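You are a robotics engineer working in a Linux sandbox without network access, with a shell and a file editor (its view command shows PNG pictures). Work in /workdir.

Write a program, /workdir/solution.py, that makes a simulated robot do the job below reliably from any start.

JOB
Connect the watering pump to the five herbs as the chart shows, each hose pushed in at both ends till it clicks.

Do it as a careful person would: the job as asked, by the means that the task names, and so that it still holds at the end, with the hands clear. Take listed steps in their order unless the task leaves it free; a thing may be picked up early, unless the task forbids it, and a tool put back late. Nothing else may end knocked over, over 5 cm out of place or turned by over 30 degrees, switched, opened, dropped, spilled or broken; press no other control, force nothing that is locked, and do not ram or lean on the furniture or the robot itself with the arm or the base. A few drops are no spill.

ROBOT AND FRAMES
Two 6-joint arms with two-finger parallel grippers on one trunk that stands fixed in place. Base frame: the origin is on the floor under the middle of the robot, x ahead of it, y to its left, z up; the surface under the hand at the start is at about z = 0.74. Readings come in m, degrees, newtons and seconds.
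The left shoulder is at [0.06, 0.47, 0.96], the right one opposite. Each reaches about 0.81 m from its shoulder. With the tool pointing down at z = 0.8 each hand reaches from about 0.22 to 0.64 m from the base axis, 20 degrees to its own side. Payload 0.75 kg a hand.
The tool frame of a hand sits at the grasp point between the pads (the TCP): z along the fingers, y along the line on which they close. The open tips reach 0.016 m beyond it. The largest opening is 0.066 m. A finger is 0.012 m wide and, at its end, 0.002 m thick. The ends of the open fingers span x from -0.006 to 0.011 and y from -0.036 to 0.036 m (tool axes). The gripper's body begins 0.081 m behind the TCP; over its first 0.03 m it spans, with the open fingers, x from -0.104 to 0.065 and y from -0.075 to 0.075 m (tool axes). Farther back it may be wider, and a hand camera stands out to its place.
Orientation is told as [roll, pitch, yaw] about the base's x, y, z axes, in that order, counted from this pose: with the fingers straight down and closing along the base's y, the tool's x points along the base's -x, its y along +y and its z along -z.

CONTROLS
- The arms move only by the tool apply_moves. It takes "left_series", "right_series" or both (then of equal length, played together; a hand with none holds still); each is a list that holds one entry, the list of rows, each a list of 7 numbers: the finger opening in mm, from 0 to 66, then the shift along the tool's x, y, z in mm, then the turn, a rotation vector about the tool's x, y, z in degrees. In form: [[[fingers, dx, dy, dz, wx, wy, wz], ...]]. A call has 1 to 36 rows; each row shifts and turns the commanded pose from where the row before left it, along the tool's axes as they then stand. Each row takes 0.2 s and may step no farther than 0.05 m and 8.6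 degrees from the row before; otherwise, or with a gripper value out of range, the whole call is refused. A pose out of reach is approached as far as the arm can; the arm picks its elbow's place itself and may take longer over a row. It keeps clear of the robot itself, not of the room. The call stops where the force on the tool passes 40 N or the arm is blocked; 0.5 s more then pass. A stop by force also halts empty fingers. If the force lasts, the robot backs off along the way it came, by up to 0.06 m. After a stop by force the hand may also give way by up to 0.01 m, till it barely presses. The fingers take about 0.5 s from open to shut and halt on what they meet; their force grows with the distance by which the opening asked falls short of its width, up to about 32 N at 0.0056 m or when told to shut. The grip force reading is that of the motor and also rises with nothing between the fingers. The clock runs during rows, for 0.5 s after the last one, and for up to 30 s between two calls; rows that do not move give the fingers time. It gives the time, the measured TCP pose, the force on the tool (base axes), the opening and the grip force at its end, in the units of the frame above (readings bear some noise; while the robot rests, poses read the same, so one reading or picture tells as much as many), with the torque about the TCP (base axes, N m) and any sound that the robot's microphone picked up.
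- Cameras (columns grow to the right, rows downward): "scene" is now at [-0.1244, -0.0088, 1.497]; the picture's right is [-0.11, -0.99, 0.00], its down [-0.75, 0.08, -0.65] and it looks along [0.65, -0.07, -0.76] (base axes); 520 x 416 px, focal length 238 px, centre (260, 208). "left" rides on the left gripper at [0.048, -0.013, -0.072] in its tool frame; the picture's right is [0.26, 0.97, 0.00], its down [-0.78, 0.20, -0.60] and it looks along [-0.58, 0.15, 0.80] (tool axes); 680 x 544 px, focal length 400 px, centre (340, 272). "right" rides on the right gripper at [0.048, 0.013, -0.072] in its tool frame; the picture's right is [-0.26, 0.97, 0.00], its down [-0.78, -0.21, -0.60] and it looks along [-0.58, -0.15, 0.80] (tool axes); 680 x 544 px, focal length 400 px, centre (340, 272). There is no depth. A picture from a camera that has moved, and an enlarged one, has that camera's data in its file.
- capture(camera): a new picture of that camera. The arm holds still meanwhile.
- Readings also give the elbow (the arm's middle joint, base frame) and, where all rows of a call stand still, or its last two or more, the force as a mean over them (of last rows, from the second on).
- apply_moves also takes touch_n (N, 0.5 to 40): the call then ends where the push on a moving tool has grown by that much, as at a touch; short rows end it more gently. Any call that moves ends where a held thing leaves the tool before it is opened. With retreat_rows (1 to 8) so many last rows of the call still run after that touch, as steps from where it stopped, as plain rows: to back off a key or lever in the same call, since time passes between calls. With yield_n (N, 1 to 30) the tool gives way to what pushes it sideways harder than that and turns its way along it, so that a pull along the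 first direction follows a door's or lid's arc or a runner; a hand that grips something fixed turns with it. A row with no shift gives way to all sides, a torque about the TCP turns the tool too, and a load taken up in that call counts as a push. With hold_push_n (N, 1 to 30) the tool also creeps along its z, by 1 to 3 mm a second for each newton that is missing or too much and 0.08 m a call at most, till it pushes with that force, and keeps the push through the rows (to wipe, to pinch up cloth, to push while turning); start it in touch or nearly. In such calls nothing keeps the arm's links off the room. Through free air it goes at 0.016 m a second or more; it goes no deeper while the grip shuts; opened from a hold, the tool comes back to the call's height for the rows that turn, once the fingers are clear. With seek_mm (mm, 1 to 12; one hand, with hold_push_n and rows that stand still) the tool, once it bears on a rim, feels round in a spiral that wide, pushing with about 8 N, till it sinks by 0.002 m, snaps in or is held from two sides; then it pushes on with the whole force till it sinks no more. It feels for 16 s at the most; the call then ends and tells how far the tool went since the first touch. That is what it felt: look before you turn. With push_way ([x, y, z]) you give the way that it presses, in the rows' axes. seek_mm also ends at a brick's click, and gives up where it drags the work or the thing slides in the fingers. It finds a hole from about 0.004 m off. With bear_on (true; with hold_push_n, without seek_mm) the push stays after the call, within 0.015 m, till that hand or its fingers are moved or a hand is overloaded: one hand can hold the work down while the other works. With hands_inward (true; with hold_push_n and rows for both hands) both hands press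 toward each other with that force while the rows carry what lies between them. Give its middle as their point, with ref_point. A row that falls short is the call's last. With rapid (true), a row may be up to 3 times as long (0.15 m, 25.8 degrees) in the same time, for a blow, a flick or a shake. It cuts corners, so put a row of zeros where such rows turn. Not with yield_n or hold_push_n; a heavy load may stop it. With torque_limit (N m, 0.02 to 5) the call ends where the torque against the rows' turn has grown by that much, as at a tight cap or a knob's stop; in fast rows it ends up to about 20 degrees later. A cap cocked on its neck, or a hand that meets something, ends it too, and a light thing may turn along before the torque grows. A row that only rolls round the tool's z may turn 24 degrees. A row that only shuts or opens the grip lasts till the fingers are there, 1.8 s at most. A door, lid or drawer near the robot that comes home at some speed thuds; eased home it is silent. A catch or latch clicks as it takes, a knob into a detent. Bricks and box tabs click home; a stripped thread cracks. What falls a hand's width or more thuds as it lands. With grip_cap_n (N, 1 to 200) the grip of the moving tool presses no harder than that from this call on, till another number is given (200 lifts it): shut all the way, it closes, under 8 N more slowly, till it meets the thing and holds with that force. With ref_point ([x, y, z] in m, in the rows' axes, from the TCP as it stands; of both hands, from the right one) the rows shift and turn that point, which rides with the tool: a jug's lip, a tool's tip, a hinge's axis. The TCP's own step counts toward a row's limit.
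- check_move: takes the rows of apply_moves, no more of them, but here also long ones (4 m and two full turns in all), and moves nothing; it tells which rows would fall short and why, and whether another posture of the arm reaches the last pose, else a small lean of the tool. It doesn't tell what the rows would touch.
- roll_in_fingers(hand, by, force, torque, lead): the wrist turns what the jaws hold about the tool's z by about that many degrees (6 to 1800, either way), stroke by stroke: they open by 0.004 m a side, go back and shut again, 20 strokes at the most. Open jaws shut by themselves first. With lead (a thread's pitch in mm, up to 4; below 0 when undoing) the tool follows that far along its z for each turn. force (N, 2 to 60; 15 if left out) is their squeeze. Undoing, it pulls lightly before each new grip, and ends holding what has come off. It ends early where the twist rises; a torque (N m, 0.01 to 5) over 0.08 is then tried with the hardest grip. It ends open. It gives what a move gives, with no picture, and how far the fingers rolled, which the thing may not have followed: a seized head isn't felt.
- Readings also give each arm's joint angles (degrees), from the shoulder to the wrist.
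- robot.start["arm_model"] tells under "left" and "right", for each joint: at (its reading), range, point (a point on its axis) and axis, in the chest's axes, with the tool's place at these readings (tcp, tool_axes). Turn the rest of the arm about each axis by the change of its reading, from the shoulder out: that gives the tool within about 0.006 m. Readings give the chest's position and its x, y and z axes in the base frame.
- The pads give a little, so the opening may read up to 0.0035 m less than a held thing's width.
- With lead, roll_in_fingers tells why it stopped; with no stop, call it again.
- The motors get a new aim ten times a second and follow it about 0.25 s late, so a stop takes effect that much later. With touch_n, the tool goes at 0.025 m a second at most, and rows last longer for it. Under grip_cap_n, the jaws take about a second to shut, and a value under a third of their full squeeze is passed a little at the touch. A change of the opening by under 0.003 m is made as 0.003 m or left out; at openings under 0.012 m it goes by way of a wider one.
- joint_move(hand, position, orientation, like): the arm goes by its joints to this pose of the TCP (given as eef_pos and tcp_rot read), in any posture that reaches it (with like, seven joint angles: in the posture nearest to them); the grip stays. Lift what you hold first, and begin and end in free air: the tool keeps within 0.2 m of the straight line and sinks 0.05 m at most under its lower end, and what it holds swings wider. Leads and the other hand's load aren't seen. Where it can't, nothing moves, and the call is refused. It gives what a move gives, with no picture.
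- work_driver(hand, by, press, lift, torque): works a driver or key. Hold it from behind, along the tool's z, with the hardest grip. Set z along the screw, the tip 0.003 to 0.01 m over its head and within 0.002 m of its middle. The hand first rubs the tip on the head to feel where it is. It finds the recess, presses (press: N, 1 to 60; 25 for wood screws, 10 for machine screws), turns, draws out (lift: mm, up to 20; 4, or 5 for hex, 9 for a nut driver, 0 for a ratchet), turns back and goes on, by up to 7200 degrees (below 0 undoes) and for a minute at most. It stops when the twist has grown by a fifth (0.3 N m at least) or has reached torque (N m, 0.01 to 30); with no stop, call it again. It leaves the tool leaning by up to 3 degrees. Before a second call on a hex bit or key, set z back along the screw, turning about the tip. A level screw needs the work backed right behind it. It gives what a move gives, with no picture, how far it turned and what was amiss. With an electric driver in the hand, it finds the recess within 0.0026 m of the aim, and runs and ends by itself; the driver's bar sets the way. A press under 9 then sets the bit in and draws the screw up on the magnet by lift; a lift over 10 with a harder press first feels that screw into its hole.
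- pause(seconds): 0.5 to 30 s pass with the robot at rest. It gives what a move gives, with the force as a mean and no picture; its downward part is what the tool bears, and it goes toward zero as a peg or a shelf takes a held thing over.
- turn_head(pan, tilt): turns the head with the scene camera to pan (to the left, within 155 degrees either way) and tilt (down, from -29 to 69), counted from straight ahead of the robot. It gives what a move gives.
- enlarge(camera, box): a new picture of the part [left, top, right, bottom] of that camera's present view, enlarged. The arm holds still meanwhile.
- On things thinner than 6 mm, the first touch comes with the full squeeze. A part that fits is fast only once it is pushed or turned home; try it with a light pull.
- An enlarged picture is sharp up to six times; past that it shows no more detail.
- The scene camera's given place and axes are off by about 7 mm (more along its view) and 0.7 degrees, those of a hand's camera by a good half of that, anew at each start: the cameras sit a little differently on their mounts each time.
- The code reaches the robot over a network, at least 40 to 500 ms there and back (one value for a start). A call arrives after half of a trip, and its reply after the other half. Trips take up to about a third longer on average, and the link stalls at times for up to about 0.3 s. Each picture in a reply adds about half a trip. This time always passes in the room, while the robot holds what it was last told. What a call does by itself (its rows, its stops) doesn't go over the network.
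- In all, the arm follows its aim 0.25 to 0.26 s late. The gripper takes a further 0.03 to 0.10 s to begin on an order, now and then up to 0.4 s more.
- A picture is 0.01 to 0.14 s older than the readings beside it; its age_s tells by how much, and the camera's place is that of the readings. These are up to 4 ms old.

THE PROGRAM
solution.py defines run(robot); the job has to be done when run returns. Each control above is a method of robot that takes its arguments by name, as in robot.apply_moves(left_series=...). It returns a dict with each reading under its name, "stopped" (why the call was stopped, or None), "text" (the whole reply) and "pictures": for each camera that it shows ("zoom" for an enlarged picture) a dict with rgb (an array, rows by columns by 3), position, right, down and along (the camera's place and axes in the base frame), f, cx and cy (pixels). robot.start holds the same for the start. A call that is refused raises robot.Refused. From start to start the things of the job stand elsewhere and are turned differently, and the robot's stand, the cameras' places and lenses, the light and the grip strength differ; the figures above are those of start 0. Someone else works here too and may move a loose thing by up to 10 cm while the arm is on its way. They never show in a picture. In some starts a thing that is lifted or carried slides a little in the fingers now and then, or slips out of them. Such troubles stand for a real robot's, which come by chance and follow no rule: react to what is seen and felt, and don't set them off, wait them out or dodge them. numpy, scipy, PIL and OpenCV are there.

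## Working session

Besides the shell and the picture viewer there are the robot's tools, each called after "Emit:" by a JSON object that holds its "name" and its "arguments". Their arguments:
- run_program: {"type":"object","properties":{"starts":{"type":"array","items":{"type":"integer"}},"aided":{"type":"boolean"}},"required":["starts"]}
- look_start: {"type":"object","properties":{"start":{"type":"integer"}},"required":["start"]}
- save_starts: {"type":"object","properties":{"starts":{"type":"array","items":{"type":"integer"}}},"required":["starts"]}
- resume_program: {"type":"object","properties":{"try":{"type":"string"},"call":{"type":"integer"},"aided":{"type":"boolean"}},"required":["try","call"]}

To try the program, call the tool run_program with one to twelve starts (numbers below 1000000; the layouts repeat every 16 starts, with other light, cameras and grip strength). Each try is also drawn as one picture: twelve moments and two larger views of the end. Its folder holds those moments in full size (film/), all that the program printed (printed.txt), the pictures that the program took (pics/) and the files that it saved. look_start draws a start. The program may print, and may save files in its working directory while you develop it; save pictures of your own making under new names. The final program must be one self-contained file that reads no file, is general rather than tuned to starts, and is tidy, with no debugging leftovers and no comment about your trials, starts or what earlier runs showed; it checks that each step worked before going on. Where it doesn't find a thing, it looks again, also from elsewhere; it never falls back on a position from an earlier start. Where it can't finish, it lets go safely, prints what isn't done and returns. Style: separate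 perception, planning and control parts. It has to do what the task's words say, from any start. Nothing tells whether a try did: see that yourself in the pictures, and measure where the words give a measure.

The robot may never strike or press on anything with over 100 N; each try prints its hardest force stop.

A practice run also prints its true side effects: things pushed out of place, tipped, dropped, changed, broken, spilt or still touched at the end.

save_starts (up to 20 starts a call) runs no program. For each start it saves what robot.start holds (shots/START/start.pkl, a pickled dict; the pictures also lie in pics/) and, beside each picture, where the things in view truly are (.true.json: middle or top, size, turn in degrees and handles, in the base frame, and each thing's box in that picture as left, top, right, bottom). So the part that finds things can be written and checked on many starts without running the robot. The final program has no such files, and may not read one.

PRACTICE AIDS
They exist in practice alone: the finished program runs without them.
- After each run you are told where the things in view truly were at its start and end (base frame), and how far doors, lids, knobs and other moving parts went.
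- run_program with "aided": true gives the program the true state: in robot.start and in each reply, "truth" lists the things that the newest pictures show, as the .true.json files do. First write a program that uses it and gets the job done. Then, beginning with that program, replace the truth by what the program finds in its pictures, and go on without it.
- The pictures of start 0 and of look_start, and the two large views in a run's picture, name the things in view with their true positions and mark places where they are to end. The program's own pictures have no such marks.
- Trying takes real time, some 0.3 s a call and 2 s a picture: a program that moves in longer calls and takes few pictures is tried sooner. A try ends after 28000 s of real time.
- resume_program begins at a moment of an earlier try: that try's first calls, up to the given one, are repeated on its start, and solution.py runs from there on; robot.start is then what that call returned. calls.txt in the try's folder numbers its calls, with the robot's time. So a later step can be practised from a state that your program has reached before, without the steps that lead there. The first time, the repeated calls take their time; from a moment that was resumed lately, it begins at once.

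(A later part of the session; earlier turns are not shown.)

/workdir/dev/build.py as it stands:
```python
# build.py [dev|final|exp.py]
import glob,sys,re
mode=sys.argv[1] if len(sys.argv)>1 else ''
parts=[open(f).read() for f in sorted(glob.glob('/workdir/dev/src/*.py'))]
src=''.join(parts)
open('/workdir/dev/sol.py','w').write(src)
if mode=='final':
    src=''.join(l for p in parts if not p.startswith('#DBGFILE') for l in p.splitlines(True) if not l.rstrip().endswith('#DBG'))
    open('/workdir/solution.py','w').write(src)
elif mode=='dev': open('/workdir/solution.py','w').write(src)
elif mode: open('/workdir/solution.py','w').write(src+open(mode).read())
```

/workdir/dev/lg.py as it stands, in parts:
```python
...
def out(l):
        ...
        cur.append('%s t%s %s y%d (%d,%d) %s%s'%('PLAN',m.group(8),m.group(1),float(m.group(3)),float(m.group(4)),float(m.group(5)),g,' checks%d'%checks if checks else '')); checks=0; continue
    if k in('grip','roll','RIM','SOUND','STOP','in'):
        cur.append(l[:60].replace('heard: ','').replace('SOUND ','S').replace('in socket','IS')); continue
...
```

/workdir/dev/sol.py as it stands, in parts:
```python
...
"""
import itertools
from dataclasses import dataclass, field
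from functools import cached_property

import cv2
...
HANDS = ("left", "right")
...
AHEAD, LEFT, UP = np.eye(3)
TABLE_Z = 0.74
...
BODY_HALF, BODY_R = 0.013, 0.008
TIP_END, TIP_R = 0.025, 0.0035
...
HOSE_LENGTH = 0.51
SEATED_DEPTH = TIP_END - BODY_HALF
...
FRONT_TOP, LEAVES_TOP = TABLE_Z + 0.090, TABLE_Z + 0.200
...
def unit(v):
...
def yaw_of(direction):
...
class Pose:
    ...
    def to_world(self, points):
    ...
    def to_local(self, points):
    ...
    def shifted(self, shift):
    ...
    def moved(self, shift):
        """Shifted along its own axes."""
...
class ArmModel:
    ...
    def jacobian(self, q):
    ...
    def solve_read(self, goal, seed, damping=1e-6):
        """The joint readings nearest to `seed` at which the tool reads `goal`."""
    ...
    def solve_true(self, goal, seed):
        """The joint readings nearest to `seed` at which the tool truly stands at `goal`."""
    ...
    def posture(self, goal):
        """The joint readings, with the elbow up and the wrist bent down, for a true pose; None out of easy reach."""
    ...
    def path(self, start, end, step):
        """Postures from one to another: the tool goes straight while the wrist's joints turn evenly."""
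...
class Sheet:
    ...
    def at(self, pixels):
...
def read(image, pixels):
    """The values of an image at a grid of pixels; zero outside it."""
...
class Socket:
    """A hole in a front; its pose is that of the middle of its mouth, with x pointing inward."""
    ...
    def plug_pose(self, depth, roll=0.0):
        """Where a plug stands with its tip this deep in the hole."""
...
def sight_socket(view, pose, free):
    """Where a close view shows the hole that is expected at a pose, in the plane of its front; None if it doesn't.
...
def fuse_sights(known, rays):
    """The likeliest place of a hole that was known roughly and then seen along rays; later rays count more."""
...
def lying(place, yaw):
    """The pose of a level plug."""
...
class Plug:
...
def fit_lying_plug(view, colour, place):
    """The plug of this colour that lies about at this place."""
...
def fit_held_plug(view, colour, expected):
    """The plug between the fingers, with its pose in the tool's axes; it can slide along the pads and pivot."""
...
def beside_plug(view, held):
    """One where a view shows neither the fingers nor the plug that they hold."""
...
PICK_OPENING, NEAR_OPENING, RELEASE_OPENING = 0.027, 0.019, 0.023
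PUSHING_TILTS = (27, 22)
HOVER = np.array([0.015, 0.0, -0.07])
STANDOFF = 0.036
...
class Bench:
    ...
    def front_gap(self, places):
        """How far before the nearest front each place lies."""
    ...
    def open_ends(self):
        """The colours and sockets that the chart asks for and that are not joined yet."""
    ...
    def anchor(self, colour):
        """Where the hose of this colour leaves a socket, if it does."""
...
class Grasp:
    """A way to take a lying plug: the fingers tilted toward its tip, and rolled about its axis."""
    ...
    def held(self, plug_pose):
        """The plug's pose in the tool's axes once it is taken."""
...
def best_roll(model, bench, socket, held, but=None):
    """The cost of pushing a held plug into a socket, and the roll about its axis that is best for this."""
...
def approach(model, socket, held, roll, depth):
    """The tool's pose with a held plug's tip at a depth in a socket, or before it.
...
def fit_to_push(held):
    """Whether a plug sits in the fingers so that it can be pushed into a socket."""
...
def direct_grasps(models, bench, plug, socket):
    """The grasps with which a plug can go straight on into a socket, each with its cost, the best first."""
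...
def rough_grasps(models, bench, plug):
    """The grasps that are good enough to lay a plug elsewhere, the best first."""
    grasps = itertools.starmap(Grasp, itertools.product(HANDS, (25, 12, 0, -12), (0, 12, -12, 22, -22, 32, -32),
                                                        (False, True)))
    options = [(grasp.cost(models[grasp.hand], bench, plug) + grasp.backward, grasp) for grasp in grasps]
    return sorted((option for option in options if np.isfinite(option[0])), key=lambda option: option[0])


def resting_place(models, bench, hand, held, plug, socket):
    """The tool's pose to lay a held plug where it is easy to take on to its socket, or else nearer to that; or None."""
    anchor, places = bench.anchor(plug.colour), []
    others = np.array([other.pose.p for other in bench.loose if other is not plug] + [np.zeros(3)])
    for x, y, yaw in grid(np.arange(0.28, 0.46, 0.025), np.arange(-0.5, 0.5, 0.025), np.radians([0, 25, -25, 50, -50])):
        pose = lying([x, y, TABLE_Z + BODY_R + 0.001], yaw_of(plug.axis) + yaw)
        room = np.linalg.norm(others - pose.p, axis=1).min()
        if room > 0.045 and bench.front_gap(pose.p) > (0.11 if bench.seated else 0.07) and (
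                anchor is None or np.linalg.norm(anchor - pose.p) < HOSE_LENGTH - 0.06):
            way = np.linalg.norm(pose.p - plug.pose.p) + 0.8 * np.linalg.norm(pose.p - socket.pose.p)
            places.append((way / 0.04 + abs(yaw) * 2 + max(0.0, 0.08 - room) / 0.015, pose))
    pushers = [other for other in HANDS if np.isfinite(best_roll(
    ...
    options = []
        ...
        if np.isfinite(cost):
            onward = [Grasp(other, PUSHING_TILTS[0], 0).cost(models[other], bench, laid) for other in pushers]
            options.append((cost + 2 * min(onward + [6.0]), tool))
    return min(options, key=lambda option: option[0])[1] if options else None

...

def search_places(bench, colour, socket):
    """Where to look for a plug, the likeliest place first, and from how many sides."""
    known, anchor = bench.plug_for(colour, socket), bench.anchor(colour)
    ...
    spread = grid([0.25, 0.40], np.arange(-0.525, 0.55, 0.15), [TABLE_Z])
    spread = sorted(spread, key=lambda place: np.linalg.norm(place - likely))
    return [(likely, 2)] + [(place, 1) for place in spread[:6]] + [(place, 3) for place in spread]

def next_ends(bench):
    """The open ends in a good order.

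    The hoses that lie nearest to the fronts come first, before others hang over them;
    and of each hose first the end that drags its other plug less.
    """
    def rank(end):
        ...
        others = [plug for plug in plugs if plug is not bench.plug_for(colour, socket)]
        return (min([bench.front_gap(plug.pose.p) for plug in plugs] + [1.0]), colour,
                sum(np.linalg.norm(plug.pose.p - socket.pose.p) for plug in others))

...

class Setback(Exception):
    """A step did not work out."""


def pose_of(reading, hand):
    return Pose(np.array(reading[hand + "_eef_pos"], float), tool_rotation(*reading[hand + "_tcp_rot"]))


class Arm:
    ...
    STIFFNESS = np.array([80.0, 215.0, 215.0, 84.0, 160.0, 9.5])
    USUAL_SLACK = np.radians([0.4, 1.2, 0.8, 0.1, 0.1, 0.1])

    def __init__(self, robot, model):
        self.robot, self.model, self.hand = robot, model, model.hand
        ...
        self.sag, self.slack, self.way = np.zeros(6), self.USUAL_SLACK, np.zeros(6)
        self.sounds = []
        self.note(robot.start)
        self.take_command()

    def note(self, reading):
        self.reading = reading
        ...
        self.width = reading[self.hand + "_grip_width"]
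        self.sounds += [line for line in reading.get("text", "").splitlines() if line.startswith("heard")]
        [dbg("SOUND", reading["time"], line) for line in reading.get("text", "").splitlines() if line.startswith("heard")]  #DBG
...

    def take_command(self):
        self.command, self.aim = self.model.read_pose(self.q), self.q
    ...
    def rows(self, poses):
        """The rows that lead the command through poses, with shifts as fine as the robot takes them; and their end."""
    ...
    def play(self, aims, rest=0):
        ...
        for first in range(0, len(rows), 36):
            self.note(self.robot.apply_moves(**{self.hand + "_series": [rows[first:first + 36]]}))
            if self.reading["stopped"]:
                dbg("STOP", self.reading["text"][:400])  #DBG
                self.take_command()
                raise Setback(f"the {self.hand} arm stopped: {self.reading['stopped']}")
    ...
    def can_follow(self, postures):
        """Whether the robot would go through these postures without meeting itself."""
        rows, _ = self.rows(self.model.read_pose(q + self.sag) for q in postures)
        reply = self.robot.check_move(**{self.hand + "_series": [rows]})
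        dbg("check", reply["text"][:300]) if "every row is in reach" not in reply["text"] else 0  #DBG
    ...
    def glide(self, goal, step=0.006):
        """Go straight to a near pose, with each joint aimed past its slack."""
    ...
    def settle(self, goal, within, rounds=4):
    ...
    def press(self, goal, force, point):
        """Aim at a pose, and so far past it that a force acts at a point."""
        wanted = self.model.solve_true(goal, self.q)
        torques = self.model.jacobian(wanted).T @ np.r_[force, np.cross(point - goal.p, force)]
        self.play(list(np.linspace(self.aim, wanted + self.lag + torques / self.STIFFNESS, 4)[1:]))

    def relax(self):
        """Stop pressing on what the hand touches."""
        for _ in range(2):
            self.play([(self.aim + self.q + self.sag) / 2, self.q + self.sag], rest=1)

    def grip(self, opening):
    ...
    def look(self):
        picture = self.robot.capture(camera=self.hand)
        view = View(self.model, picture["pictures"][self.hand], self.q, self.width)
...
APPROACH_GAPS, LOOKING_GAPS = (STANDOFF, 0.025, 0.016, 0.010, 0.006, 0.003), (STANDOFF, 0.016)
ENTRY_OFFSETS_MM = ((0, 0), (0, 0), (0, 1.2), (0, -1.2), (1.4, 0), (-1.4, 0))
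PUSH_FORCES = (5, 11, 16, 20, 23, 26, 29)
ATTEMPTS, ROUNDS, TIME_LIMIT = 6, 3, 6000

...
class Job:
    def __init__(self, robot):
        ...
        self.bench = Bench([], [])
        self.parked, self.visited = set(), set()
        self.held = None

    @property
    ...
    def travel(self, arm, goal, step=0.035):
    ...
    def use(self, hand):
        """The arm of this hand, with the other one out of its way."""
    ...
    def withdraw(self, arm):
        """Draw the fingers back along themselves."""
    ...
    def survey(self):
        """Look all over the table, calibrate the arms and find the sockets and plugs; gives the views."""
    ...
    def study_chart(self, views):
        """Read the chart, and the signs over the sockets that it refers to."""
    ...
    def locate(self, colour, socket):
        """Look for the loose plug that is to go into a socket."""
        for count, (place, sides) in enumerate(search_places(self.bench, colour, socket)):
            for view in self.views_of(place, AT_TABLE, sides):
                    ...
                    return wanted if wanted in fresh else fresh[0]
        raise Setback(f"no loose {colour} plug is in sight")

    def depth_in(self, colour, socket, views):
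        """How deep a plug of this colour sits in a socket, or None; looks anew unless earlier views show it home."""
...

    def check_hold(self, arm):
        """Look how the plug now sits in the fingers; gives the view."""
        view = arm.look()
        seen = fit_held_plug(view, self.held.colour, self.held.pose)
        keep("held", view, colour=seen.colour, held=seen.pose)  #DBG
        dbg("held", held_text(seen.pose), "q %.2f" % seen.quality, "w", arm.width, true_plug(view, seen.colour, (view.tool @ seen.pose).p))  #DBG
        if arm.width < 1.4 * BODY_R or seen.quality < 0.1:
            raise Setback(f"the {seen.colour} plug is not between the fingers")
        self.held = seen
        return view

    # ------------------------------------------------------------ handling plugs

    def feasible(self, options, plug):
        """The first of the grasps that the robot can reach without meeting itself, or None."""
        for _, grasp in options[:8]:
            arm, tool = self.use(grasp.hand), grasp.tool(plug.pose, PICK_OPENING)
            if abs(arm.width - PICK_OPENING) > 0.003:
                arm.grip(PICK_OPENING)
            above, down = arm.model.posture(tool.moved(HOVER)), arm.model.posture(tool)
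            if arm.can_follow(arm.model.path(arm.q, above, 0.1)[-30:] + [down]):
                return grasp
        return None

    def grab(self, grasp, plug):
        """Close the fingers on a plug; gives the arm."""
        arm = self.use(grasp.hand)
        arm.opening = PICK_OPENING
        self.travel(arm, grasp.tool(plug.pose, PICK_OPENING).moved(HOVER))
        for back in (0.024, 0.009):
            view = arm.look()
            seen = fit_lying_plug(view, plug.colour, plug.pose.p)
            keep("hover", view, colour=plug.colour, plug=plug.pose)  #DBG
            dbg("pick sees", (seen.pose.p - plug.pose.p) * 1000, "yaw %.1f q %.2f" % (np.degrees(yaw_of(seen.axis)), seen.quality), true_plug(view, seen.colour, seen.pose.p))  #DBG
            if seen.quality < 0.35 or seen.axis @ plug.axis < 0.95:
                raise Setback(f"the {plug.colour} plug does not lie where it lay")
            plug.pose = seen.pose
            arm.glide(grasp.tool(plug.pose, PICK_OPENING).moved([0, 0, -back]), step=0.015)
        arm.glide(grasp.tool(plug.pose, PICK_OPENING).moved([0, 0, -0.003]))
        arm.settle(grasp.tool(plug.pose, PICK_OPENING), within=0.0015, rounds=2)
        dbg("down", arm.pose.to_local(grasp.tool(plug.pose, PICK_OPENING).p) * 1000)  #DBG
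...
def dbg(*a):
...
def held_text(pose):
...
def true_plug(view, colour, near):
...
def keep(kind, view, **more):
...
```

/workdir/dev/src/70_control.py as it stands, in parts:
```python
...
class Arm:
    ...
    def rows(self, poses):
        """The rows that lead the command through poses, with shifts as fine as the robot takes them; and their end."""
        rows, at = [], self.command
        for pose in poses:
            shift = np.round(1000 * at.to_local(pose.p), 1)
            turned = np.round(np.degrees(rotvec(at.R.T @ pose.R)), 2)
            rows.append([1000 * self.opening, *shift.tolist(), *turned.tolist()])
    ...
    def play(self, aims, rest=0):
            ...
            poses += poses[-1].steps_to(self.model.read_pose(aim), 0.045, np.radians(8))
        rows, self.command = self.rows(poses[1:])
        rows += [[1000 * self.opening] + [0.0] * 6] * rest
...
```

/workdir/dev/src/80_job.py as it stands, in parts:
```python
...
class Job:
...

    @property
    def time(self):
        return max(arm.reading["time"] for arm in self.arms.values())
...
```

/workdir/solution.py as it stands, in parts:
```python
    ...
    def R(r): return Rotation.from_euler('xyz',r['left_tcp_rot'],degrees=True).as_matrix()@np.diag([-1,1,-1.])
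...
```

```bash
cd /workdir/dev && python - <<'E'
p='src/70_control.py'; s=open(p).read()
s=s.replace('''class Setback(Exception):
    """A step did not work out."""
''','''class Setback(Exception):
    """A step did not work out."""


class Impasse(Setback):
    """A step cannot work out as long as things lie as they do."""
''')
s=s.replace('''    USUAL_SLACK = np.radians([0.4, 1.2, 0.8, 0.1, 0.1, 0.1])
''','''    USUAL_SLACK = np.radians([0.4, 1.2, 0.8, 0.1, 0.1, 0.1])
    FIRST_JOINT_TORQUE = 8.0
''')
s=s.replace('''        self.sounds = []
        self.note(robot.start)
        self.take_command()

    def note(self, reading):''','''        self.held, self.clicked = None, False
        self.note(robot.start)
        self.take_command()

    def call(self, control, **arguments):
        """Use one of the robot's controls, and listen for a plug that snaps home or pops out."""
        try:
            reply = getattr(self.robot, control)(**arguments)
        except self.robot.Refused as refusal:
            raise Setback(f"the robot refused: {refusal}") from refusal
        for sound in re.findall("snap|pop", " ".join(re.findall("heard.*", reply["text"]))):
            self.clicked = sound == "snap"
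        odd(control, reply)  #DBG
        return reply

    def note(self, reading):''')
i=s.index('        self.sounds += [line'); j=s.index('    def take_command')
s=s[:i]+'\n'+s[j:]
s=s.replace('''self.note(self.robot.apply_moves(**{self.hand + "_series": [rows[first:first + 36]]}))''','''self.note(self.call("apply_moves", **{self.hand + "_series": [rows[first:first + 36]]}))''')
s=s.replace('''                dbg("STOP", self.reading["text"][:400])  #DBG
''','')
s=s.replace('''reply = self.robot.check_move(**{self.hand + "_series": [rows]})''','''reply = self.call("check_move", **{self.hand + "_series": [rows]})''')
s=s.replace('''picture = self.robot.capture(camera=self.hand)''','''picture = self.call("capture", camera=self.hand)''')
s=s.replace('''        """Aim at a pose, and so far past it that a force acts at a point."""
        wanted = self.model.solve_true(goal, self.q)
        torques = self.model.jacobian(wanted).T @ np.r_[force, np.cross(point - goal.p, force)]
''','''        """Aim at a pose, and so far past it that a force acts at a point.

        What would overload the first joint is taken off it by pressing a little to one side as well.
        """
        wanted = self.model.solve_true(goal, self.q)
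        torques, sideways = (self.model.jacobian(wanted).T @ np.r_[f, np.cross(point - goal.p, f)] for f in (force, LEFT))
        excess = torques[0] - np.clip(torques[0], -self.FIRST_JOINT_TORQUE, self.FIRST_JOINT_TORQUE)
        torques -= excess / sideways[0] * sideways
''')
open(p,'w').write(s)

p='src/00_head.py'; s=open(p).read()
s=s.replace("import itertools\n","import itertools\nimport re\nfrom collections import Counter\n")
open(p,'w').write(s)

p='src/99_dbg.py'; s=open(p).read()
s+='''

def odd(control, reply):
    if control == "check_move":
        return
    for line in reply["text"].splitlines():
        if line.startswith("heard"):
            dbg("SOUND", reply.get("time"), line)
        elif not line.startswith(("time", "left_", "right_", "chest", "head pan")) and control == "apply_moves":
            dbg("ODD", reply.get("time"), line[:300])
'''
open(p,'w').write(s)

p='src/60_plan.py'; s=open(p).read()
s=s.replace("(0, 12, -12, 22, -22, 32, -32),\n                                                        (False, True)))","ROUGH_ROLLS, (False, True)))")
s=s.replace("PUSHING_TILTS = (27, 22)\n","PUSHING_TILTS, ROUGH_ROLLS = (27, 22), (0, 12, -12, 22, -22, 32, -32, 42, -42)\n")
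s=s.replace('''def resting_place(models, bench, hand, held, plug, socket):
    """The tool's pose to lay a held plug where it is easy to take on to its socket, or else nearer to that; or None."""''','''def resting_place(models, bench, hand, held, plug, socket, onward):
    """The tool's pose to lay a held plug where it is easy to take on to its socket, or None.

    `onward` tells how much it counts to get nearer to the socket, against staying near.
    """''')
s=s.replace("+ 0.8 * np.linalg.norm(pose.p - socket.pose.p)","+ onward * np.linalg.norm(pose.p - socket.pose.p)")
s=s.replace('''            onward = [Grasp(other, PUSHING_TILTS[0], 0).cost(models[other], bench, laid) for other in pushers]
            options.append((cost + 2 * min(onward + [6.0]), tool))''','''            retakes = [Grasp(other, PUSHING_TILTS[0], 0).cost(models[other], bench, laid) for other in pushers]
            options.append((cost + 2 * min(retakes + [6.0]), tool))''')
s=s.replace('''    The hoses that lie nearest to the fronts come first, before others hang over them;
    and of each hose first the end that drags its other plug less.
    """''','''    A hose that is begun is finished first. Then come the hoses that lie nearest to the fronts, before
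    others hang over them; and of each hose first the end that drags its other plug less.
    """''')
s=s.replace('''        return (min([bench.front_gap(plug.pose.p) for plug in plugs] + [1.0]), colour,
''','''        return (bench.anchor(colour) is None, min([bench.front_gap(plug.pose.p) for plug in plugs] + [1.0]), colour,
''')
s=s.replace('''def search_places(bench, colour, socket):
    """Where to look for a plug, the likeliest place first, and from how many sides."""''','''def search_places(bench, colour, socket, sides):
    """Where to look for a plug, the likeliest place first, each with the number of sides to look from."""''')
s=s.replace('''    spread = sorted(spread, key=lambda place: np.linalg.norm(place - likely))
    return [(likely, 2)] + [(place, 1) for place in spread[:6]] + [(place, 3) for place in spread]''','''    spread = [place for place in spread if anchor is None or np.linalg.norm(place - anchor) < HOSE_LENGTH + 0.1]
    return [(likely, sides + 1)] + [(place, sides) for place in sorted(spread, key=lambda p: np.linalg.norm(p - likely))]''')
open(p,'w').write(s)

p='src/80_job.py'; s=open(p).read()
s=s.replace("PUSH_FORCES = (5, 11, 16, 20, 23, 26, 29)\nATTEMPTS, ROUNDS, TIME_LIMIT = 6, 3, 6000","PUSH_FORCES = (5, 11, 16, 20, 23, 26, 29, 32, 35)\nGRIP_VARIANTS = ((0, 0.0055), (0, 0.0055), (-0.005, 0.003), (0.003, 0.003))\nTRIES_IN_A_ROW, TRIES_IN_ALL, TIME_LIMIT = 4, 16, 6000")
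s=s.replace('''        self.parked, self.visited = set(), set()
        self.held = None
''','''        self.parked, self.visited, self.tries = set(), set(), Counter()
''')
s=s.replace("for count, (place, sides) in enumerate(search_places(self.bench, colour, socket)):","places = search_places(self.bench, colour, socket, 1 + self.tries[socket] // TRIES_IN_A_ROW)\n        for count, (place, sides) in enumerate(places):")
s=s.replace('raise Setback(f"no loose','raise Impasse(f"no loose')
i=s.index('    def check_hold'); 
s=s[:i]+'''    def check_hold(self, arm):
        """Look how the plug now sits in the fingers; gives the view."""
        view = arm.look()
        seen = fit_held_plug(view, arm.held.colour, arm.held.pose)
        keep("held", view, colour=seen.colour, held=seen.pose)  #DBG
        dbg("held", held_text(seen.pose), "q %.2f" % seen.quality, "w", arm.width, true_plug(view, seen.colour, (view.tool @ seen.pose).p))  #DBG
        if arm.width < 1.4 * BODY_R or seen.quality < 0.1:
            raise Setback(f"the {seen.colour} plug is not between the fingers")
        arm.held = seen
        return view

    # ------------------------------------------------------------ handling plugs

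    def feasible(self, options, plug):
        """The first of the grasps that the robot can reach with some room to spare from itself, or None."""
        for _, grasp in options[:40]:
            arm, tool = self.use(grasp.hand), grasp.tool(plug.pose, PICK_OPENING)
            if abs(arm.width - PICK_OPENING) > 0.003:
                arm.grip(PICK_OPENING)
            above, down = arm.model.posture(tool.moved(HOVER)), arm.model.posture(tool)
            beyond = arm.model.solve_true(tool.shifted([-0.004, 0, -0.003]), down)
            if arm.can_follow(arm.model.path(arm.q, above, 0.1)[-30:] + [down, beyond]):
                return grasp
        return None

    def grab(self, grasp, plug):
        """Close the fingers on a plug; gives the arm."""
        arm = self.use(grasp.hand)
        arm.opening = PICK_OPENING
        self.travel(arm, grasp.tool(plug.pose, PICK_OPENING).moved(HOVER))
        for back in (0.024, 0.009):
            view = arm.look()
            seen = fit_lying_plug(view, plug.colour, plug.pose.p)
            keep("hover", view, colour=plug.colour, plug=plug.pose)  #DBG
            dbg("pick sees", (seen.pose.p - plug.pose.p) * 1000, "yaw %.1f q %.2f" % (np.degrees(yaw_of(seen.axis)), seen.quality), true_plug(view, seen.colour, seen.pose.p))  #DBG
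            if seen.quality < 0.35 or seen.axis @ plug.axis < 0.95:
                raise Setback(f"the {plug.colour} plug does not lie where it lay")
            plug.pose = seen.pose
            arm.glide(grasp.tool(plug.pose, PICK_OPENING).moved([0, 0, -back]), step=0.015)
        arm.glide(grasp.tool(plug.pose, PICK_OPENING).moved([0, 0, -0.003]))
        arm.settle(grasp.tool(plug.pose, PICK_OPENING), within=0.0015, rounds=2)
        dbg("down", arm.pose.to_local(grasp.tool(plug.pose, PICK_OPENING).p) * 1000)  #DBG
        if grasp.roll_deg:
            arm.grip(NEAR_OPENING)
            arm.glide(grasp.tool(plug.pose, 2 * BODY_R))
        arm.grip(0.0)
        place = arm.pose.to_local(plug.pose.p) * [1, 0, 1]
        dbg("grip", arm.width, held_text(Pose(place, grasp.held(plug.pose).R)))  #DBG
        if not 1.6 * BODY_R < arm.width < 2.02 * BODY_R:
            keep("badgrip", arm.look(), colour=plug.colour)  #DBG
            raise Setback(f"the fingers did not close on the {plug.colour} plug alone")
        arm.held, arm.clicked = Plug(plug.colour, Pose(place, grasp.held(plug.pose).R), 1.0), False
        return arm

    def release(self, arm, opening):
        arm.held = None
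        arm.grip(opening)
        self.withdraw(arm)

    def below(self, arm):
        """The held plug as it would lie on the table right under the hand."""
        pose = arm.pose @ arm.held.pose
        return Plug(arm.held.colour, lying([*pose.p[:2], TABLE_Z + BODY_R], yaw_of(pose.R[:, 0])), 1.0)

    def lay_down(self, arm, socket, onward):
        """Lay the held plug where it is easy to take on to its socket, or else straight below."""
        plug = self.below(arm)
        tool = resting_place(self.models, self.bench, arm.hand, arm.held.pose, plug, socket, onward)
        if tool is None:
            tool = arm.pose.shifted(plug.pose.p + 0.004 * UP - (arm.pose @ arm.held.pose).p)
        self.travel(arm, tool.shifted(0.06 * UP), step=0.025)
        arm.glide(tool.shifted(0.006 * UP), step=0.012)
        arm.glide(tool)
        self.bench.note([self.below(arm)])
        dbg("laid", (arm.pose @ arm.held.pose).p * 1000)  #DBG
        self.release(arm, PICK_OPENING)

    def tip(self, arm, socket):
        """Where the held plug's tip is, in the axes of a socket."""
        return socket.pose.to_local((arm.pose @ arm.held.pose).to_world(TIP_END * AHEAD))

    def line_up(self, arm, socket, roll, offset, rays):
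        """Bring the held plug's tip just before a socket; gives the socket as aimed at."""
        middle = fuse_sights(socket.pose.p, rays)
        for gap in APPROACH_GAPS + (0.002, 0.002):
            target = Socket(Pose(middle, socket.pose.R).moved(offset))
            arm.glide(approach(arm.model, target, arm.held.pose, roll, -gap), step=0.012)
            dbg("  glide", self.tip(arm, target) * 1000)  #DBG
            if gap in LOOKING_GAPS:
                view = self.check_hold(arm)
                if not fit_to_push(arm.held.pose):
                    raise Setback(f"the {arm.held.colour} plug has shifted in the fingers")
                sight = sight_socket(view, Pose(middle, socket.pose.R), beside_plug(view, arm.held.pose))
                if sight is not None:
                    rays.append((view.camera.p, unit(sight - view.camera.p)))
                    middle = fuse_sights(socket.pose.p, rays)
                dbg("sight", None if sight is None else socket.pose.to_local(sight) * 1000, "fused", socket.pose.to_local(middle) * 1000)  #DBG
            if gap <= APPROACH_GAPS[-1] and np.linalg.norm(self.tip(arm, target)[1:]) < 0.0011:
                break
        return target

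    def enter(self, arm, target, roll):
        """Feed the plug's tip into the hole; tells whether it went in rather than met the rim."""
        for depth, force in ((0.001, 0), (0.003, 3), (0.005, 7)):
            arm.press(approach(arm.model, target, arm.held.pose, roll, depth), force * target.pose.R[:, 0], target.pose.p)
            tip = self.tip(arm, target)
            dbg("  enter", tip * 1000, arm.reading[arm.hand + "_wrist_force"])  #DBG
            if np.linalg.norm(tip[1:]) > 0.003:
                return arm.clicked
        return arm.clicked or tip[0] > 0.0025

    def push_home(self, arm, target):
        """Push harder and harder till the plug clicks, and let go."""
        inward = target.pose.R[:, 0]
        home = arm.pose.shifted((SEATED_DEPTH - self.tip(arm, target)[0]) * inward)
        for force in PUSH_FORCES:
            if arm.clicked:
                break
            arm.press(home, force * inward, target.pose.p)
            dbg("  push", force, self.tip(arm, target) * 1000, arm.reading[arm.hand + "_wrist_force"])  #DBG
        arm.relax()
        dbg("  relaxed", self.tip(arm, target) * 1000, arm.reading[arm.hand + "_wrist_force"])  #DBG
        self.release(arm, RELEASE_OPENING)

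    def insert(self, arm, socket, roll):
        """Carry the held plug to a socket and push it in."""
        self.travel(arm, approach(arm.model, socket, arm.held.pose, roll, -STANDOFF).shifted(0.045 * UP), step=0.025)
        rays = []
        for offset in ENTRY_OFFSETS_MM:
            target = self.line_up(arm, socket, roll, np.r_[0, offset] / 1000, rays)
            self.visited.add(socket)
            if self.enter(arm, target, roll):
                return self.push_home(arm, target)
            dbg("RIM")  #DBG
            arm.relax()
            arm.glide(arm.pose.shifted(-0.012 * socket.pose.R[:, 0]))
        raise Setback(f"the {arm.held.colour} plug does not go in")

    def push_again(self, colour, socket, depth):
        """Take hold of a plug that hangs in its socket and push it home."""
        plug = Plug(colour, socket.plug_pose(depth), 1.0)
        grasp = self.feasible(direct_grasps(self.models, self.bench, plug, socket), plug)
        if grasp is None:
            raise Impasse(f"the {colour} plug in the socket cannot be reached")
        arm = self.grab(grasp, plug)
        self.check_hold(arm)
        self.push_home(arm, socket)

    def fetch(self, colour, socket):
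        """Take a loose plug to its socket and push it in, or else take it to a better place."""
        plug = self.locate(colour, socket)
        grasp = (self.feasible(direct_grasps(self.models, self.bench, plug, socket), plug)
                 or self.feasible(rough_grasps(self.models, self.bench, plug), plug))
        dbg("PLAN", colour, socket.pose.p * 1000, plug.pose.p * 1000, grasp, "t", self.time)  #DBG
        if grasp is None:
            raise Impasse(f"the {colour} plug cannot be reached")
        grasp.along, grasp.depth = GRIP_VARIANTS[self.tries[socket] % len(GRIP_VARIANTS)]
        arm = self.grab(grasp, plug)
        self.bench.loose.remove(plug)
        self.withdraw(arm)
        self.check_hold(arm)
        cost, roll = best_roll(arm.model, self.bench, socket, arm.held.pose)
        dbg("roll %.0f cost %.1f" % (np.degrees(roll), cost))  #DBG
        if np.isfinite(cost) and fit_to_push(arm.held.pose):
            self.insert(arm, socket, roll)
        else:
            self.lay_down(arm, socket, onward=0.8)

    def free_hand(self, arm, socket, in_place):
        """Bring a hand back to free air, empty. A plug that is in its socket stays there; another is laid down."""
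        arm.relax()
        if arm.held and arm.width > BODY_R and not (in_place or arm.clicked or self.tip(arm, socket)[0] > 0.004):
            back = max(0.0, 0.07 - self.bench.front_gap(arm.pose.p))
            arm.glide(arm.pose.shifted(-back * socket.pose.R[:, 0]), step=0.01)
            self.lay_down(arm, socket, onward=0.0)
        elif arm.pose.p[2] < FRONT_TOP or not arm.opening:
            if arm.held and not arm.clicked:
                self.bench.note([self.below(arm)])
            self.release(arm, RELEASE_OPENING)

    def recover(self, socket):
        for hand in set(HANDS) - self.parked:
            for in_place in (False, False, True, True):
                try:
                    self.free_hand(self.arms[hand], socket, in_place)
                    break
                except Setback as setback:
                    print(f"While backing away: {setback}.")
                    dbg("BACKING", setback)  #DBG

    # ------------------------------------------------------------ the whole job

    def connect(self, colour, socket):
        """One try to get a plug of this colour home in a socket."""
        for arm in self.arms.values():
            arm.clicked = False
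        try:
            depth = self.depth_in(colour, socket, []) if socket in self.visited else None
            if depth is None:
                self.visited.discard(socket)
                self.fetch(colour, socket)
            else:
                self.push_again(colour, socket, depth)
        except Setback as setback:
            print(f"Setback: {setback}.")
            dbg("SETBACK", setback)  #DBG
            self.recover(socket)
            if isinstance(setback, Impasse):
                self.tries[socket] += TRIES_IN_A_ROW - 1 - self.tries[socket] % TRIES_IN_A_ROW
        self.tries[socket] += 1
        if socket in self.visited and any(arm.clicked for arm in self.arms.values()):
            self.bench.seated[socket] = colour
            dbg("DONE", colour, "t", self.time)  #DBG

    def inspect(self):
        """Look whether the plugs that clicked are all still home."""
        views = []
        for socket in sorted(self.bench.seated, key=lambda socket: -socket.pose.p[1]):
            depth = self.depth_in(self.bench.seated[socket], socket, views)
            if depth is None or depth < SEATED_DEPTH - 0.004:
                print(f"The {self.bench.seated.pop(socket)} plug has come out of its socket.")
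                dbg("CAME OUT")  #DBG

    def pending(self):
        """The open ends that are worth another try; one that keeps failing lets the others go first."""
        ends = [end for end in next_ends(self.bench) if self.tries[end[1]] < TRIES_IN_ALL and self.time < TIME_LIMIT]
        return sorted(ends, key=lambda end: self.tries[end[1]] // TRIES_IN_A_ROW)

    def connect_all(self):
        self.study_chart(self.survey())
        while self.pending():
            self.connect(*self.pending()[0])
            if not self.pending():
                self.inspect()

    def report(self):
        bench = self.bench
        for colour, socket in bench.open_ends():
            where = f"outlet {bench.outlets.index(socket) + 1}" if socket in bench.outlets else "its herb"
            print(f"Not done: the {colour} hose is not clicked into {where}.")
        if not bench.open_ends():
            print("All five hoses are connected." if bench.chart else "Not done: no hose is connected.")

    def run(self):
        for step in (self.connect_all, *(partial(self.park, hand) for hand in HANDS)):
            try:
                step()
            except Setback as setback:
                print(f"Giving up a step: {setback}.")
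                dbg("GIVING UP", setback)  #DBG
        self.report()
        dbg("END", self.time, len(self.bench.open_ends()))  #DBG


def run(robot):
    Job(robot).run()
'''
open(p,'w').write(s)
p='src/00_head.py'; s=open(p).read()
s=s.replace("from functools import cached_property","from functools import cached_property, partial")
open(p,'w').write(s)
E
python build.py dev && python -m pyflakes sol.py 2>/dev/null; python -c "import sol"; sed -i "s/if k in('grip','roll','RIM','SOUND','STOP','in'):/if k in('grip','roll','RIM','SOUND','STOP','in','ODD'):/" lg.py
```

```text
(no output)
```

```bash
cd /workdir/dev && python - <<'E'
p='src/70_control.py'; s=open(p).read()
i=s.index('        rows, self.command = self.rows(poses[1:])'); j=s.index('    @property\n    def lag')
s=s[:i]+'''        poses = poses[1:] + [None] * rest
        for first in range(0, len(poses), 36):
            rows, end = self.rows(poses[first:first + 36])
            self.note(self.call("apply_moves", **{self.hand + "_series": [rows]}))
            if self.reading["stopped"]:
                self.take_command()
                raise Setback(f"the {self.hand} arm stopped: {self.reading['stopped']}")
            self.command, self.aim = end, self.model.solve_read(end, aims[-1] if aims else self.aim)

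'''+s[j:]
s=s.replace('''        for pose in poses:
            shift = np.round(1000 * at.to_local(pose.p), 1)''','''        for pose in poses:
            pose = pose or at
            shift = np.round(1000 * at.to_local(pose.p), 1)''')
s=s.replace('''        """The rows that lead the command through poses, with shifts as fine as the robot takes them; and their end."""''','''        """The rows that lead the command through poses (None stands still), as fine as the robot takes them; and their end."""''')
open(p,'w').write(s)
p='src/80_job.py'; s=open(p).read()
s=s.replace('''        if arm.held and arm.width > BODY_R and not (in_place or arm.clicked or self.tip(arm, socket)[0] > 0.004):
''','''        if arm.held and arm.width > BODY_R and not (in_place or self.in_hole(arm, socket)):
''')
s=s.replace('''            if arm.held and not arm.clicked:
                self.bench.note([self.below(arm)])''','''            if arm.held and not self.in_hole(arm, socket):
                self.bench.note([self.below(arm)])''')
s=s.replace('''    def line_up(''','''    def in_hole(self, arm, socket):
        tip = self.tip(arm, socket)
        return arm.clicked or (tip[0] > 0.004 and np.linalg.norm(tip[1:]) < 0.006)

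    def line_up(''')
open(p,'w').write(s)
E
python build.py dev && python -c "import sol"
```

```text
(no output)
```

Emit:
{"name": "run_program", "arguments": {"starts": [0,2,3,4,5,6,7,8], "aided": true}}

```text
start 0: the program ran to its end; ended at 833 s after 528 calls; force stops 0; side effects: none; picture: runs/024_start0/film.png
truly, at the start (base frame, m): red hose middle [0.392, 0.049, 0.744]; red plug middle [0.351, 0.32, 0.748], turned 5.0 degrees; red plug middle [0.438, -0.221, 0.748], turned 19.0 degrees; blue hose middle [0.219, 0.039, 0.743]; blue plug middle [0.215, 0.318, 0.748], turned 16.0 degrees; blue plug middle [0.224, -0.239, 0.748], turned 34.0 degrees; yellow hose middle [0.319, -0.089, 0.743]; yellow plug middle [0.305, 0.189, 0.748], turned 18.0 degrees; yellow plug middle [0.333, -0.368, 0.748], turned 26.0 degrees; black hose middle [0.38, -0.028, 0.743]; black plug middle [0.392, 0.248, 0.748], turned 27.0 degrees; black plug middle [0.391, -0.304, 0.748], turned 19.0 degrees; green hose middle [0.252, -0.039, 0.743]; green plug middle [0.259, 0.24, 0.748], turned 17.0 degrees; green plug middle [0.245, -0.317, 0.748], turned 15.0 degrees
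truly, at the end (base frame, m): red hose middle [0.343, -0.036, 0.757]; red plug middle [0.468, 0.072, 0.78], turned 10.0 degrees; red plug middle [0.468, -0.195, 0.78], turned 92.0 degrees; blue hose middle [0.333, 0.161, 0.76]; blue plug middle [0.467, 0.295, 0.78], turned -90.0 degrees; blue plug middle [0.468, 0.036, 0.78], turned -90.0 degrees; yellow hose middle [0.365, -0.197, 0.758]; yellow plug middle [0.468, 0.0, 0.78], turned -89.0 degrees; yellow plug middle [0.468, -0.395, 0.78], turned 90.0 degrees; black hose middle [0.346, 0.041, 0.756]; black plug middle [0.467, 0.195, 0.78], turned 92.0 degrees; black plug middle [0.468, -0.036, 0.78], turned -98.0 degrees; green hose middle [0.33, -0.178, 0.759]; green plug middle [0.467, -0.072, 0.78], turned -91.0 degrees; green plug middle [0.468, -0.295, 0.781], turned 44.0 degrees
All five hoses are connected.

start 2: the program ran to its end; ended at 813 s after 500 calls; force stops 1, the hardest at 40 N; side effects: none; picture: runs/024_start2/film.png
truly, at the start (base frame, m): red hose middle [0.382, 0.092, 0.744]; red plug middle [0.337, 0.359, 0.748], turned 6.0 degrees; red plug middle [0.427, -0.17, 0.748], turned -3.0 degrees; yellow hose middle [0.307, -0.085, 0.743]; yellow plug middle [0.318, 0.193, 0.748], turned 7.0 degrees; yellow plug middle [0.296, -0.364, 0.748], turned 17.0 degrees; black hose middle [0.363, 0.015, 0.743]; black plug middle [0.393, 0.291, 0.748], turned 4.0 degrees; black plug middle [0.333, -0.262, 0.748], turned 7.0 degrees; green hose middle [0.238, -0.042, 0.743]; green plug middle [0.247, 0.236, 0.748], turned 22.0 degrees; green plug middle [0.23, -0.321, 0.748], turned 22.0 degrees
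truly, at the end (base frame, m): red hose middle [0.4, -0.032, 0.766]; red plug middle [0.468, 0.122, 0.78], turned 65.0 degrees; red plug middle [0.468, -0.145, 0.78], turned 93.0 degrees; blue hose middle [0.333, 0.209, 0.759]; blue plug middle [0.468, 0.344, 0.78], turned -88.0 degrees; blue plug middle [0.468, 0.086, 0.78], turned -89.0 degrees; yellow hose middle [0.364, -0.146, 0.759]; yellow plug middle [0.468, 0.05, 0.78], turned 128.0 degrees; yellow plug middle [0.467, -0.345, 0.78], turned 93.0 degrees; black hose middle [0.358, 0.081, 0.756]; black plug middle [0.468, 0.245, 0.78], turned -90.0 degrees; black plug middle [0.468, 0.014, 0.78], turned -95.0 degrees; green hose middle [0.33, -0.129, 0.759]; green plug middle [0.468, -0.022, 0.78], turned -90.0 degrees; green plug middle [0.468, -0.245, 0.78], turned -88.0 degrees
Setback: the right arm stopped: stopped in row 3 (right hand): the force on the tool passed its limit at 40 N (the readings are from after the stop); the commanded pose is now the measured one.
All five hoses are connected.

start 3: the program ran to its end; ended at 133 s after 80 calls; force stops 0; side effects: none; picture: runs/024_start3/film.png
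truly, at the start (base frame, m): red hose middle [0.345, -0.092, 0.743]; red plug middle [0.342, 0.187, 0.748], turned 29.0 degrees; red plug middle [0.347, -0.37, 0.748], turned 32.0 degrees; yellow hose middle [0.273, 0.039, 0.743]; yellow plug middle [0.231, 0.314, 0.748], turned 23.0 degrees; yellow plug middle [0.308, -0.237, 0.748], turned 18.0 degrees; black hose middle [0.44, -0.02, 0.743]; black plug middle [0.451, 0.258, 0.748], turned 16.0 degrees; black plug middle [0.428, -0.299, 0.748], turned 14.0 degrees; green hose middle [0.314, 0.046, 0.746]; green plug middle [0.288, 0.317, 0.748], turned 16.0 degrees; green plug middle [0.25, -0.219, 0.748], turned 158.0 degrees
truly, at the end (base frame, m): red hose middle [0.345, -0.092, 0.743]; red plug middle [0.342, 0.187, 0.748], turned 29.0 degrees; red plug middle [0.347, -0.37, 0.748], turned 32.0 degrees; yellow hose middle [0.273, 0.039, 0.743]; yellow plug middle [0.231, 0.314, 0.748], turned 23.0 degrees; yellow plug middle [0.308, -0.237, 0.748], turned 18.0 degrees; black hose middle [0.44, -0.02, 0.743]; black plug middle [0.451, 0.258, 0.748], turned 16.0 degrees; black plug middle [0.428, -0.299, 0.748], turned 14.0 degrees; green hose middle [0.314, 0.046, 0.746]; green plug middle [0.288, 0.317, 0.748], turned 16.0 degrees; green plug middle [0.25, -0.219, 0.748], turned 158.0 degrees
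Giving up a step: the chart cannot be read.
Not done: no hose is connected.

start 4: the program ran to its end; ended at 796 s after 517 calls; force stops 0; side effects: none; picture: runs/024_start4/film.png
truly, at the start (base frame, m): red hose middle [0.446, -0.052, 0.743]; red plug middle [0.438, 0.227, 0.748], turned 22.0 degrees; red plug middle [0.453, -0.33, 0.748], turned 31.0 degrees; blue hose middle [0.231, -0.071, 0.743]; blue plug middle [0.224, 0.208, 0.748], turned 22.0 degrees; blue plug middle [0.239, -0.349, 0.748], turned 42.0 degrees; yellow hose middle [0.373, 0.178, 0.745]; yellow plug middle [0.437, 0.449, 0.748], turned -22.0 degrees; yellow plug middle [0.316, -0.094, 0.748], turned 166.0 degrees; black hose middle [0.387, 0.131, 0.746]; black plug middle [0.36, 0.407, 0.748], turned -2.0 degrees; black plug middle [0.422, -0.145, 0.748], turned -175.0 degrees; green hose middle [0.238, 0.097, 0.743]; green plug middle [0.221, 0.375, 0.748], turned 21.0 degrees; green plug middle [0.253, -0.181, 0.748], turned 21.0 degrees
truly, at the end (base frame, m): red hose middle [0.35, 0.001, 0.76]; red plug middle [0.468, 0.172, 0.78], turned 30.0 degrees; red plug middle [0.468, -0.095, 0.781], turned 81.0 degrees; blue hose middle [0.335, 0.261, 0.757]; blue plug middle [0.468, 0.395, 0.78], turned 88.0 degrees; blue plug middle [0.468, 0.136, 0.78], turned 117.0 degrees; yellow hose middle [0.371, -0.083, 0.761]; yellow plug middle [0.468, 0.1, 0.78], turned -89.0 degrees; yellow plug middle [0.467, -0.295, 0.78], turned -76.0 degrees; black hose middle [0.332, 0.171, 0.757]; black plug middle [0.468, 0.295, 0.78], turned 85.0 degrees; black plug middle [0.468, 0.064, 0.78], turned -90.0 degrees; green hose middle [0.33, -0.079, 0.758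]; green plug middle [0.468, 0.028, 0.78], turned -90.0 degrees; green plug middle [0.468, -0.195, 0.78], turned -93.0 degrees
All five hoses are connected.

start 5: the program ran to its end; ended at 780 s after 596 calls; force stops 0; side effects: none; picture: runs/024_start5/film.png
truly, at the start (base frame, m): red hose middle [0.388, -0.085, 0.743]; red plug middle [0.413, 0.192, 0.748], turned 15.0 degrees; red plug middle [0.362, -0.363, 0.748], turned 24.0 degrees; blue hose middle [0.276, -0.038, 0.743]; blue plug middle [0.266, 0.24, 0.748], turned 11.0 degrees; blue plug middle [0.285, -0.317, 0.748], turned 37.0 degrees; yellow hose middle [0.319, 0.075, 0.744]; yellow plug middle [0.284, 0.344, 0.748], turned -1.0 degrees; yellow plug middle [0.368, -0.19, 0.748], turned -10.0 degrees; black hose middle [0.44, -0.003, 0.743]; black plug middle [0.495, 0.27, 0.748], turned 7.0 degrees; black plug middle [0.385, -0.276, 0.748], turned 5.0 degrees; green hose middle [0.326, 0.079, 0.743]; green plug middle [0.332, 0.357, 0.748], turned 15.0 degrees; green plug middle [0.32, -0.199, 0.748], turned 19.0 degrees
truly, at the end (base frame, m): red hose middle [0.386, -0.013, 0.755]; red plug middle [0.518, 0.122, 0.78], turned 80.0 degrees; red plug middle [0.518, -0.145, 0.78], turned -160.0 degrees; blue hose middle [0.386, 0.196, 0.758]; blue plug middle [0.519, 0.345, 0.78], turned -89.0 degrees; blue plug middle [0.518, 0.086, 0.78], turned -90.0 degrees; yellow hose middle [0.413, -0.144, 0.76]; yellow plug middle [0.518, 0.049, 0.78], turned -82.0 degrees; yellow plug middle [0.517, -0.345, 0.78], turned -91.0 degrees; black hose middle [0.452, 0.19, 0.759]; black plug middle [0.518, 0.245, 0.78], turned -91.0 degrees; black plug middle [0.518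, 0.014, 0.78], turned -93.0 degrees; green hose middle [0.379, -0.129, 0.758]; green plug middle [0.518, -0.022, 0.78], turned -89.0 degrees; green plug middle [0.518, -0.245, 0.78], turned 109.0 degrees
Setback: no loose black plug is in sight.
Setback: the black plug has shifted in the fingers.
All five hoses are connected.

start 6: the program ran to its end; ended at 704 s after 532 calls; force stops 1, the hardest at 40 N; side effects: none; picture: runs/024_start6/film.png
truly, at the start (base frame, m): red hose middle [0.411, 0.095, 0.744]; red plug middle [0.436, 0.371, 0.748], turned 11.0 degrees; red plug middle [0.344, -0.173, 0.748], turned 180.0 degrees; blue hose middle [0.288, -0.042, 0.743]; blue plug middle [0.267, 0.235, 0.748], turned 40.0 degrees; blue plug middle [0.291, -0.32, 0.748], turned 35.0 degrees; yellow hose middle [0.316, 0.187, 0.744]; yellow plug middle [0.273, 0.462, 0.748], turned 16.0 degrees; yellow plug middle [0.352, -0.088, 0.748], turned 16.0 degrees; black hose middle [0.393, 0.025, 0.743]; black plug middle [0.4, 0.301, 0.748], turned 11.0 degrees; black plug middle [0.402, -0.25, 0.748], turned 10.0 degrees; green hose middle [0.326, 0.148, 0.744]; green plug middle [0.379, 0.421, 0.748], turned 4.0 degrees; green plug middle [0.265, -0.123, 0.748], turned -60.0 degrees
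truly, at the end (base frame, m): red hose middle [0.366, 0.029, 0.761]; red plug middle [0.468, 0.172, 0.78], turned 89.0 degrees; red plug middle [0.468, -0.095, 0.78], turned -170.0 degrees; blue hose middle [0.334, 0.263, 0.757]; blue plug middle [0.468, 0.395, 0.78], turned 91.0 degrees; blue plug middle [0.468, 0.136, 0.78], turned 169.0 degrees; yellow hose middle [0.366, -0.085, 0.759]; yellow plug middle [0.468, 0.1, 0.78], turned 35.0 degrees; yellow plug middle [0.468, -0.295, 0.78], turned 93.0 degrees; black hose middle [0.355, 0.135, 0.755]; black plug middle [0.468, 0.295, 0.78], turned -88.0 degrees; black plug middle [0.468, 0.064, 0.78], turned -92.0 degrees; green hose middle [0.353, -0.08, 0.761]; green plug middle [0.468, 0.028, 0.78], turned 66.0 degrees; green plug middle [0.468, -0.195, 0.78], turned -94.0 degrees
Setback: the right arm stopped: stopped in row 3 (right hand): the force on the tool passed its limit at 40 N (the readings are from after the stop); the commanded pose is now the measured one.
All five hoses are connected.

start 7: the program ran to its end; ended at 1088 s after 688 calls; force stops 0; side effects: none; picture: runs/024_start7/film.png
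truly, at the start (base frame, m): red hose middle [0.34, -0.061, 0.743]; red plug middle [0.289, 0.213, 0.748], turned 31.0 degrees; red plug middle [0.385, -0.336, 0.748], turned -80.0 degrees; yellow hose middle [0.27, -0.121, 0.743]; yellow plug middle [0.234, 0.154, 0.748], turned 29.0 degrees; yellow plug middle [0.336, -0.39, 0.748], turned 44.0 degrees; black hose middle [0.39, -0.148, 0.743]; black plug middle [0.428, 0.128, 0.748], turned 17.0 degrees; black plug middle [0.352, -0.424, 0.748], turned 9.0 degrees; green hose middle [0.295, -0.1, 0.746]; green plug middle [0.353, 0.172, 0.748], turned -6.0 degrees; green plug middle [0.237, -0.372, 0.748], turned 176.0 degrees
truly, at the end (base frame, m): red hose middle [0.355, -0.167, 0.759]; red plug middle [0.468, -0.028, 0.78], turned -88.0 degrees; red plug middle [0.468, -0.295, 0.78], turned -91.0 degrees; blue hose middle [0.333, 0.061, 0.759]; blue plug middle [0.468, 0.195, 0.78], turned -90.0 degrees; blue plug middle [0.468, -0.064, 0.78], turned -90.0 degrees; yellow hose middle [0.362, -0.294, 0.76]; yellow plug middle [0.468, -0.1, 0.78], turned -70.0 degrees; yellow plug middle [0.468, -0.495, 0.78], turned -92.0 degrees; black hose middle [0.37, -0.079, 0.758]; black plug middle [0.468, 0.095, 0.78], turned 68.0 degrees; black plug middle [0.468, -0.136, 0.78], turned -25.0 degrees; green hose middle [0.351, -0.255, 0.763]; green plug middle [0.468, -0.172, 0.78], turned -91.0 degrees; green plug middle [0.468, -0.395, 0.78], turned -89.0 degrees
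Setback: the black plug does not lie where it lay.
Setback: the black plug does not lie where it lay.
Setback: the black plug does not lie where it lay.
Setback: the black plug does not lie where it lay.
All five hoses are connected.

start 8: the program ran to its end; ended at 154 s after 88 calls; force stops 0; side effects: none; picture: runs/024_start8/film.png
truly, at the start (base frame, m): red hose middle [0.397, -0.017, 0.743]; red plug middle [0.435, 0.259, 0.748], turned 13.0 degrees; red plug middle [0.358, -0.292, 0.748], turned 19.0 degrees; blue hose middle [0.276, -0.127, 0.743]; blue plug middle [0.222, 0.146, 0.748], turned 31.0 degrees; blue plug middle [0.33, -0.4, 0.748], turned 49.0 degrees; yellow hose middle [0.378, 0.074, 0.743]; yellow plug middle [0.435, 0.346, 0.748], turned 4.0 degrees; yellow plug middle [0.32, -0.199, 0.748], turned 10.0 degrees; black hose middle [0.432, -0.123, 0.743]; black plug middle [0.465, 0.154, 0.748], turned 12.0 degrees; black plug middle [0.4, -0.4, 0.748], turned 10.0 degrees; green hose middle [0.323, 0.022, 0.744]; green plug middle [0.384, 0.294, 0.748], turned 5.0 degrees; green plug middle [0.262, -0.249, 0.748], turned -102.0 degrees
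truly, at the end (base frame, m): red hose middle [0.397, -0.017, 0.743]; red plug middle [0.435, 0.259, 0.748], turned 13.0 degrees; red plug middle [0.358, -0.292, 0.748], turned 19.0 degrees; blue hose middle [0.276, -0.127, 0.743]; blue plug middle [0.222, 0.146, 0.748], turned 31.0 degrees; blue plug middle [0.33, -0.4, 0.748], turned 49.0 degrees; yellow hose middle [0.378, 0.074, 0.743]; yellow plug middle [0.435, 0.346, 0.748], turned 4.0 degrees; yellow plug middle [0.32, -0.199, 0.748], turned 10.0 degrees; black hose middle [0.432, -0.123, 0.743]; black plug middle [0.465, 0.154, 0.748], turned 12.0 degrees; black plug middle [0.4, -0.4, 0.748], turned 10.0 degrees; green hose middle [0.323, 0.022, 0.744]; green plug middle [0.384, 0.294, 0.748], turned 5.0 degrees; green plug middle [0.262, -0.249, 0.748], turned -102.0 degrees
Giving up a step: the chart cannot be read.
Not done: no hose is connected.
```

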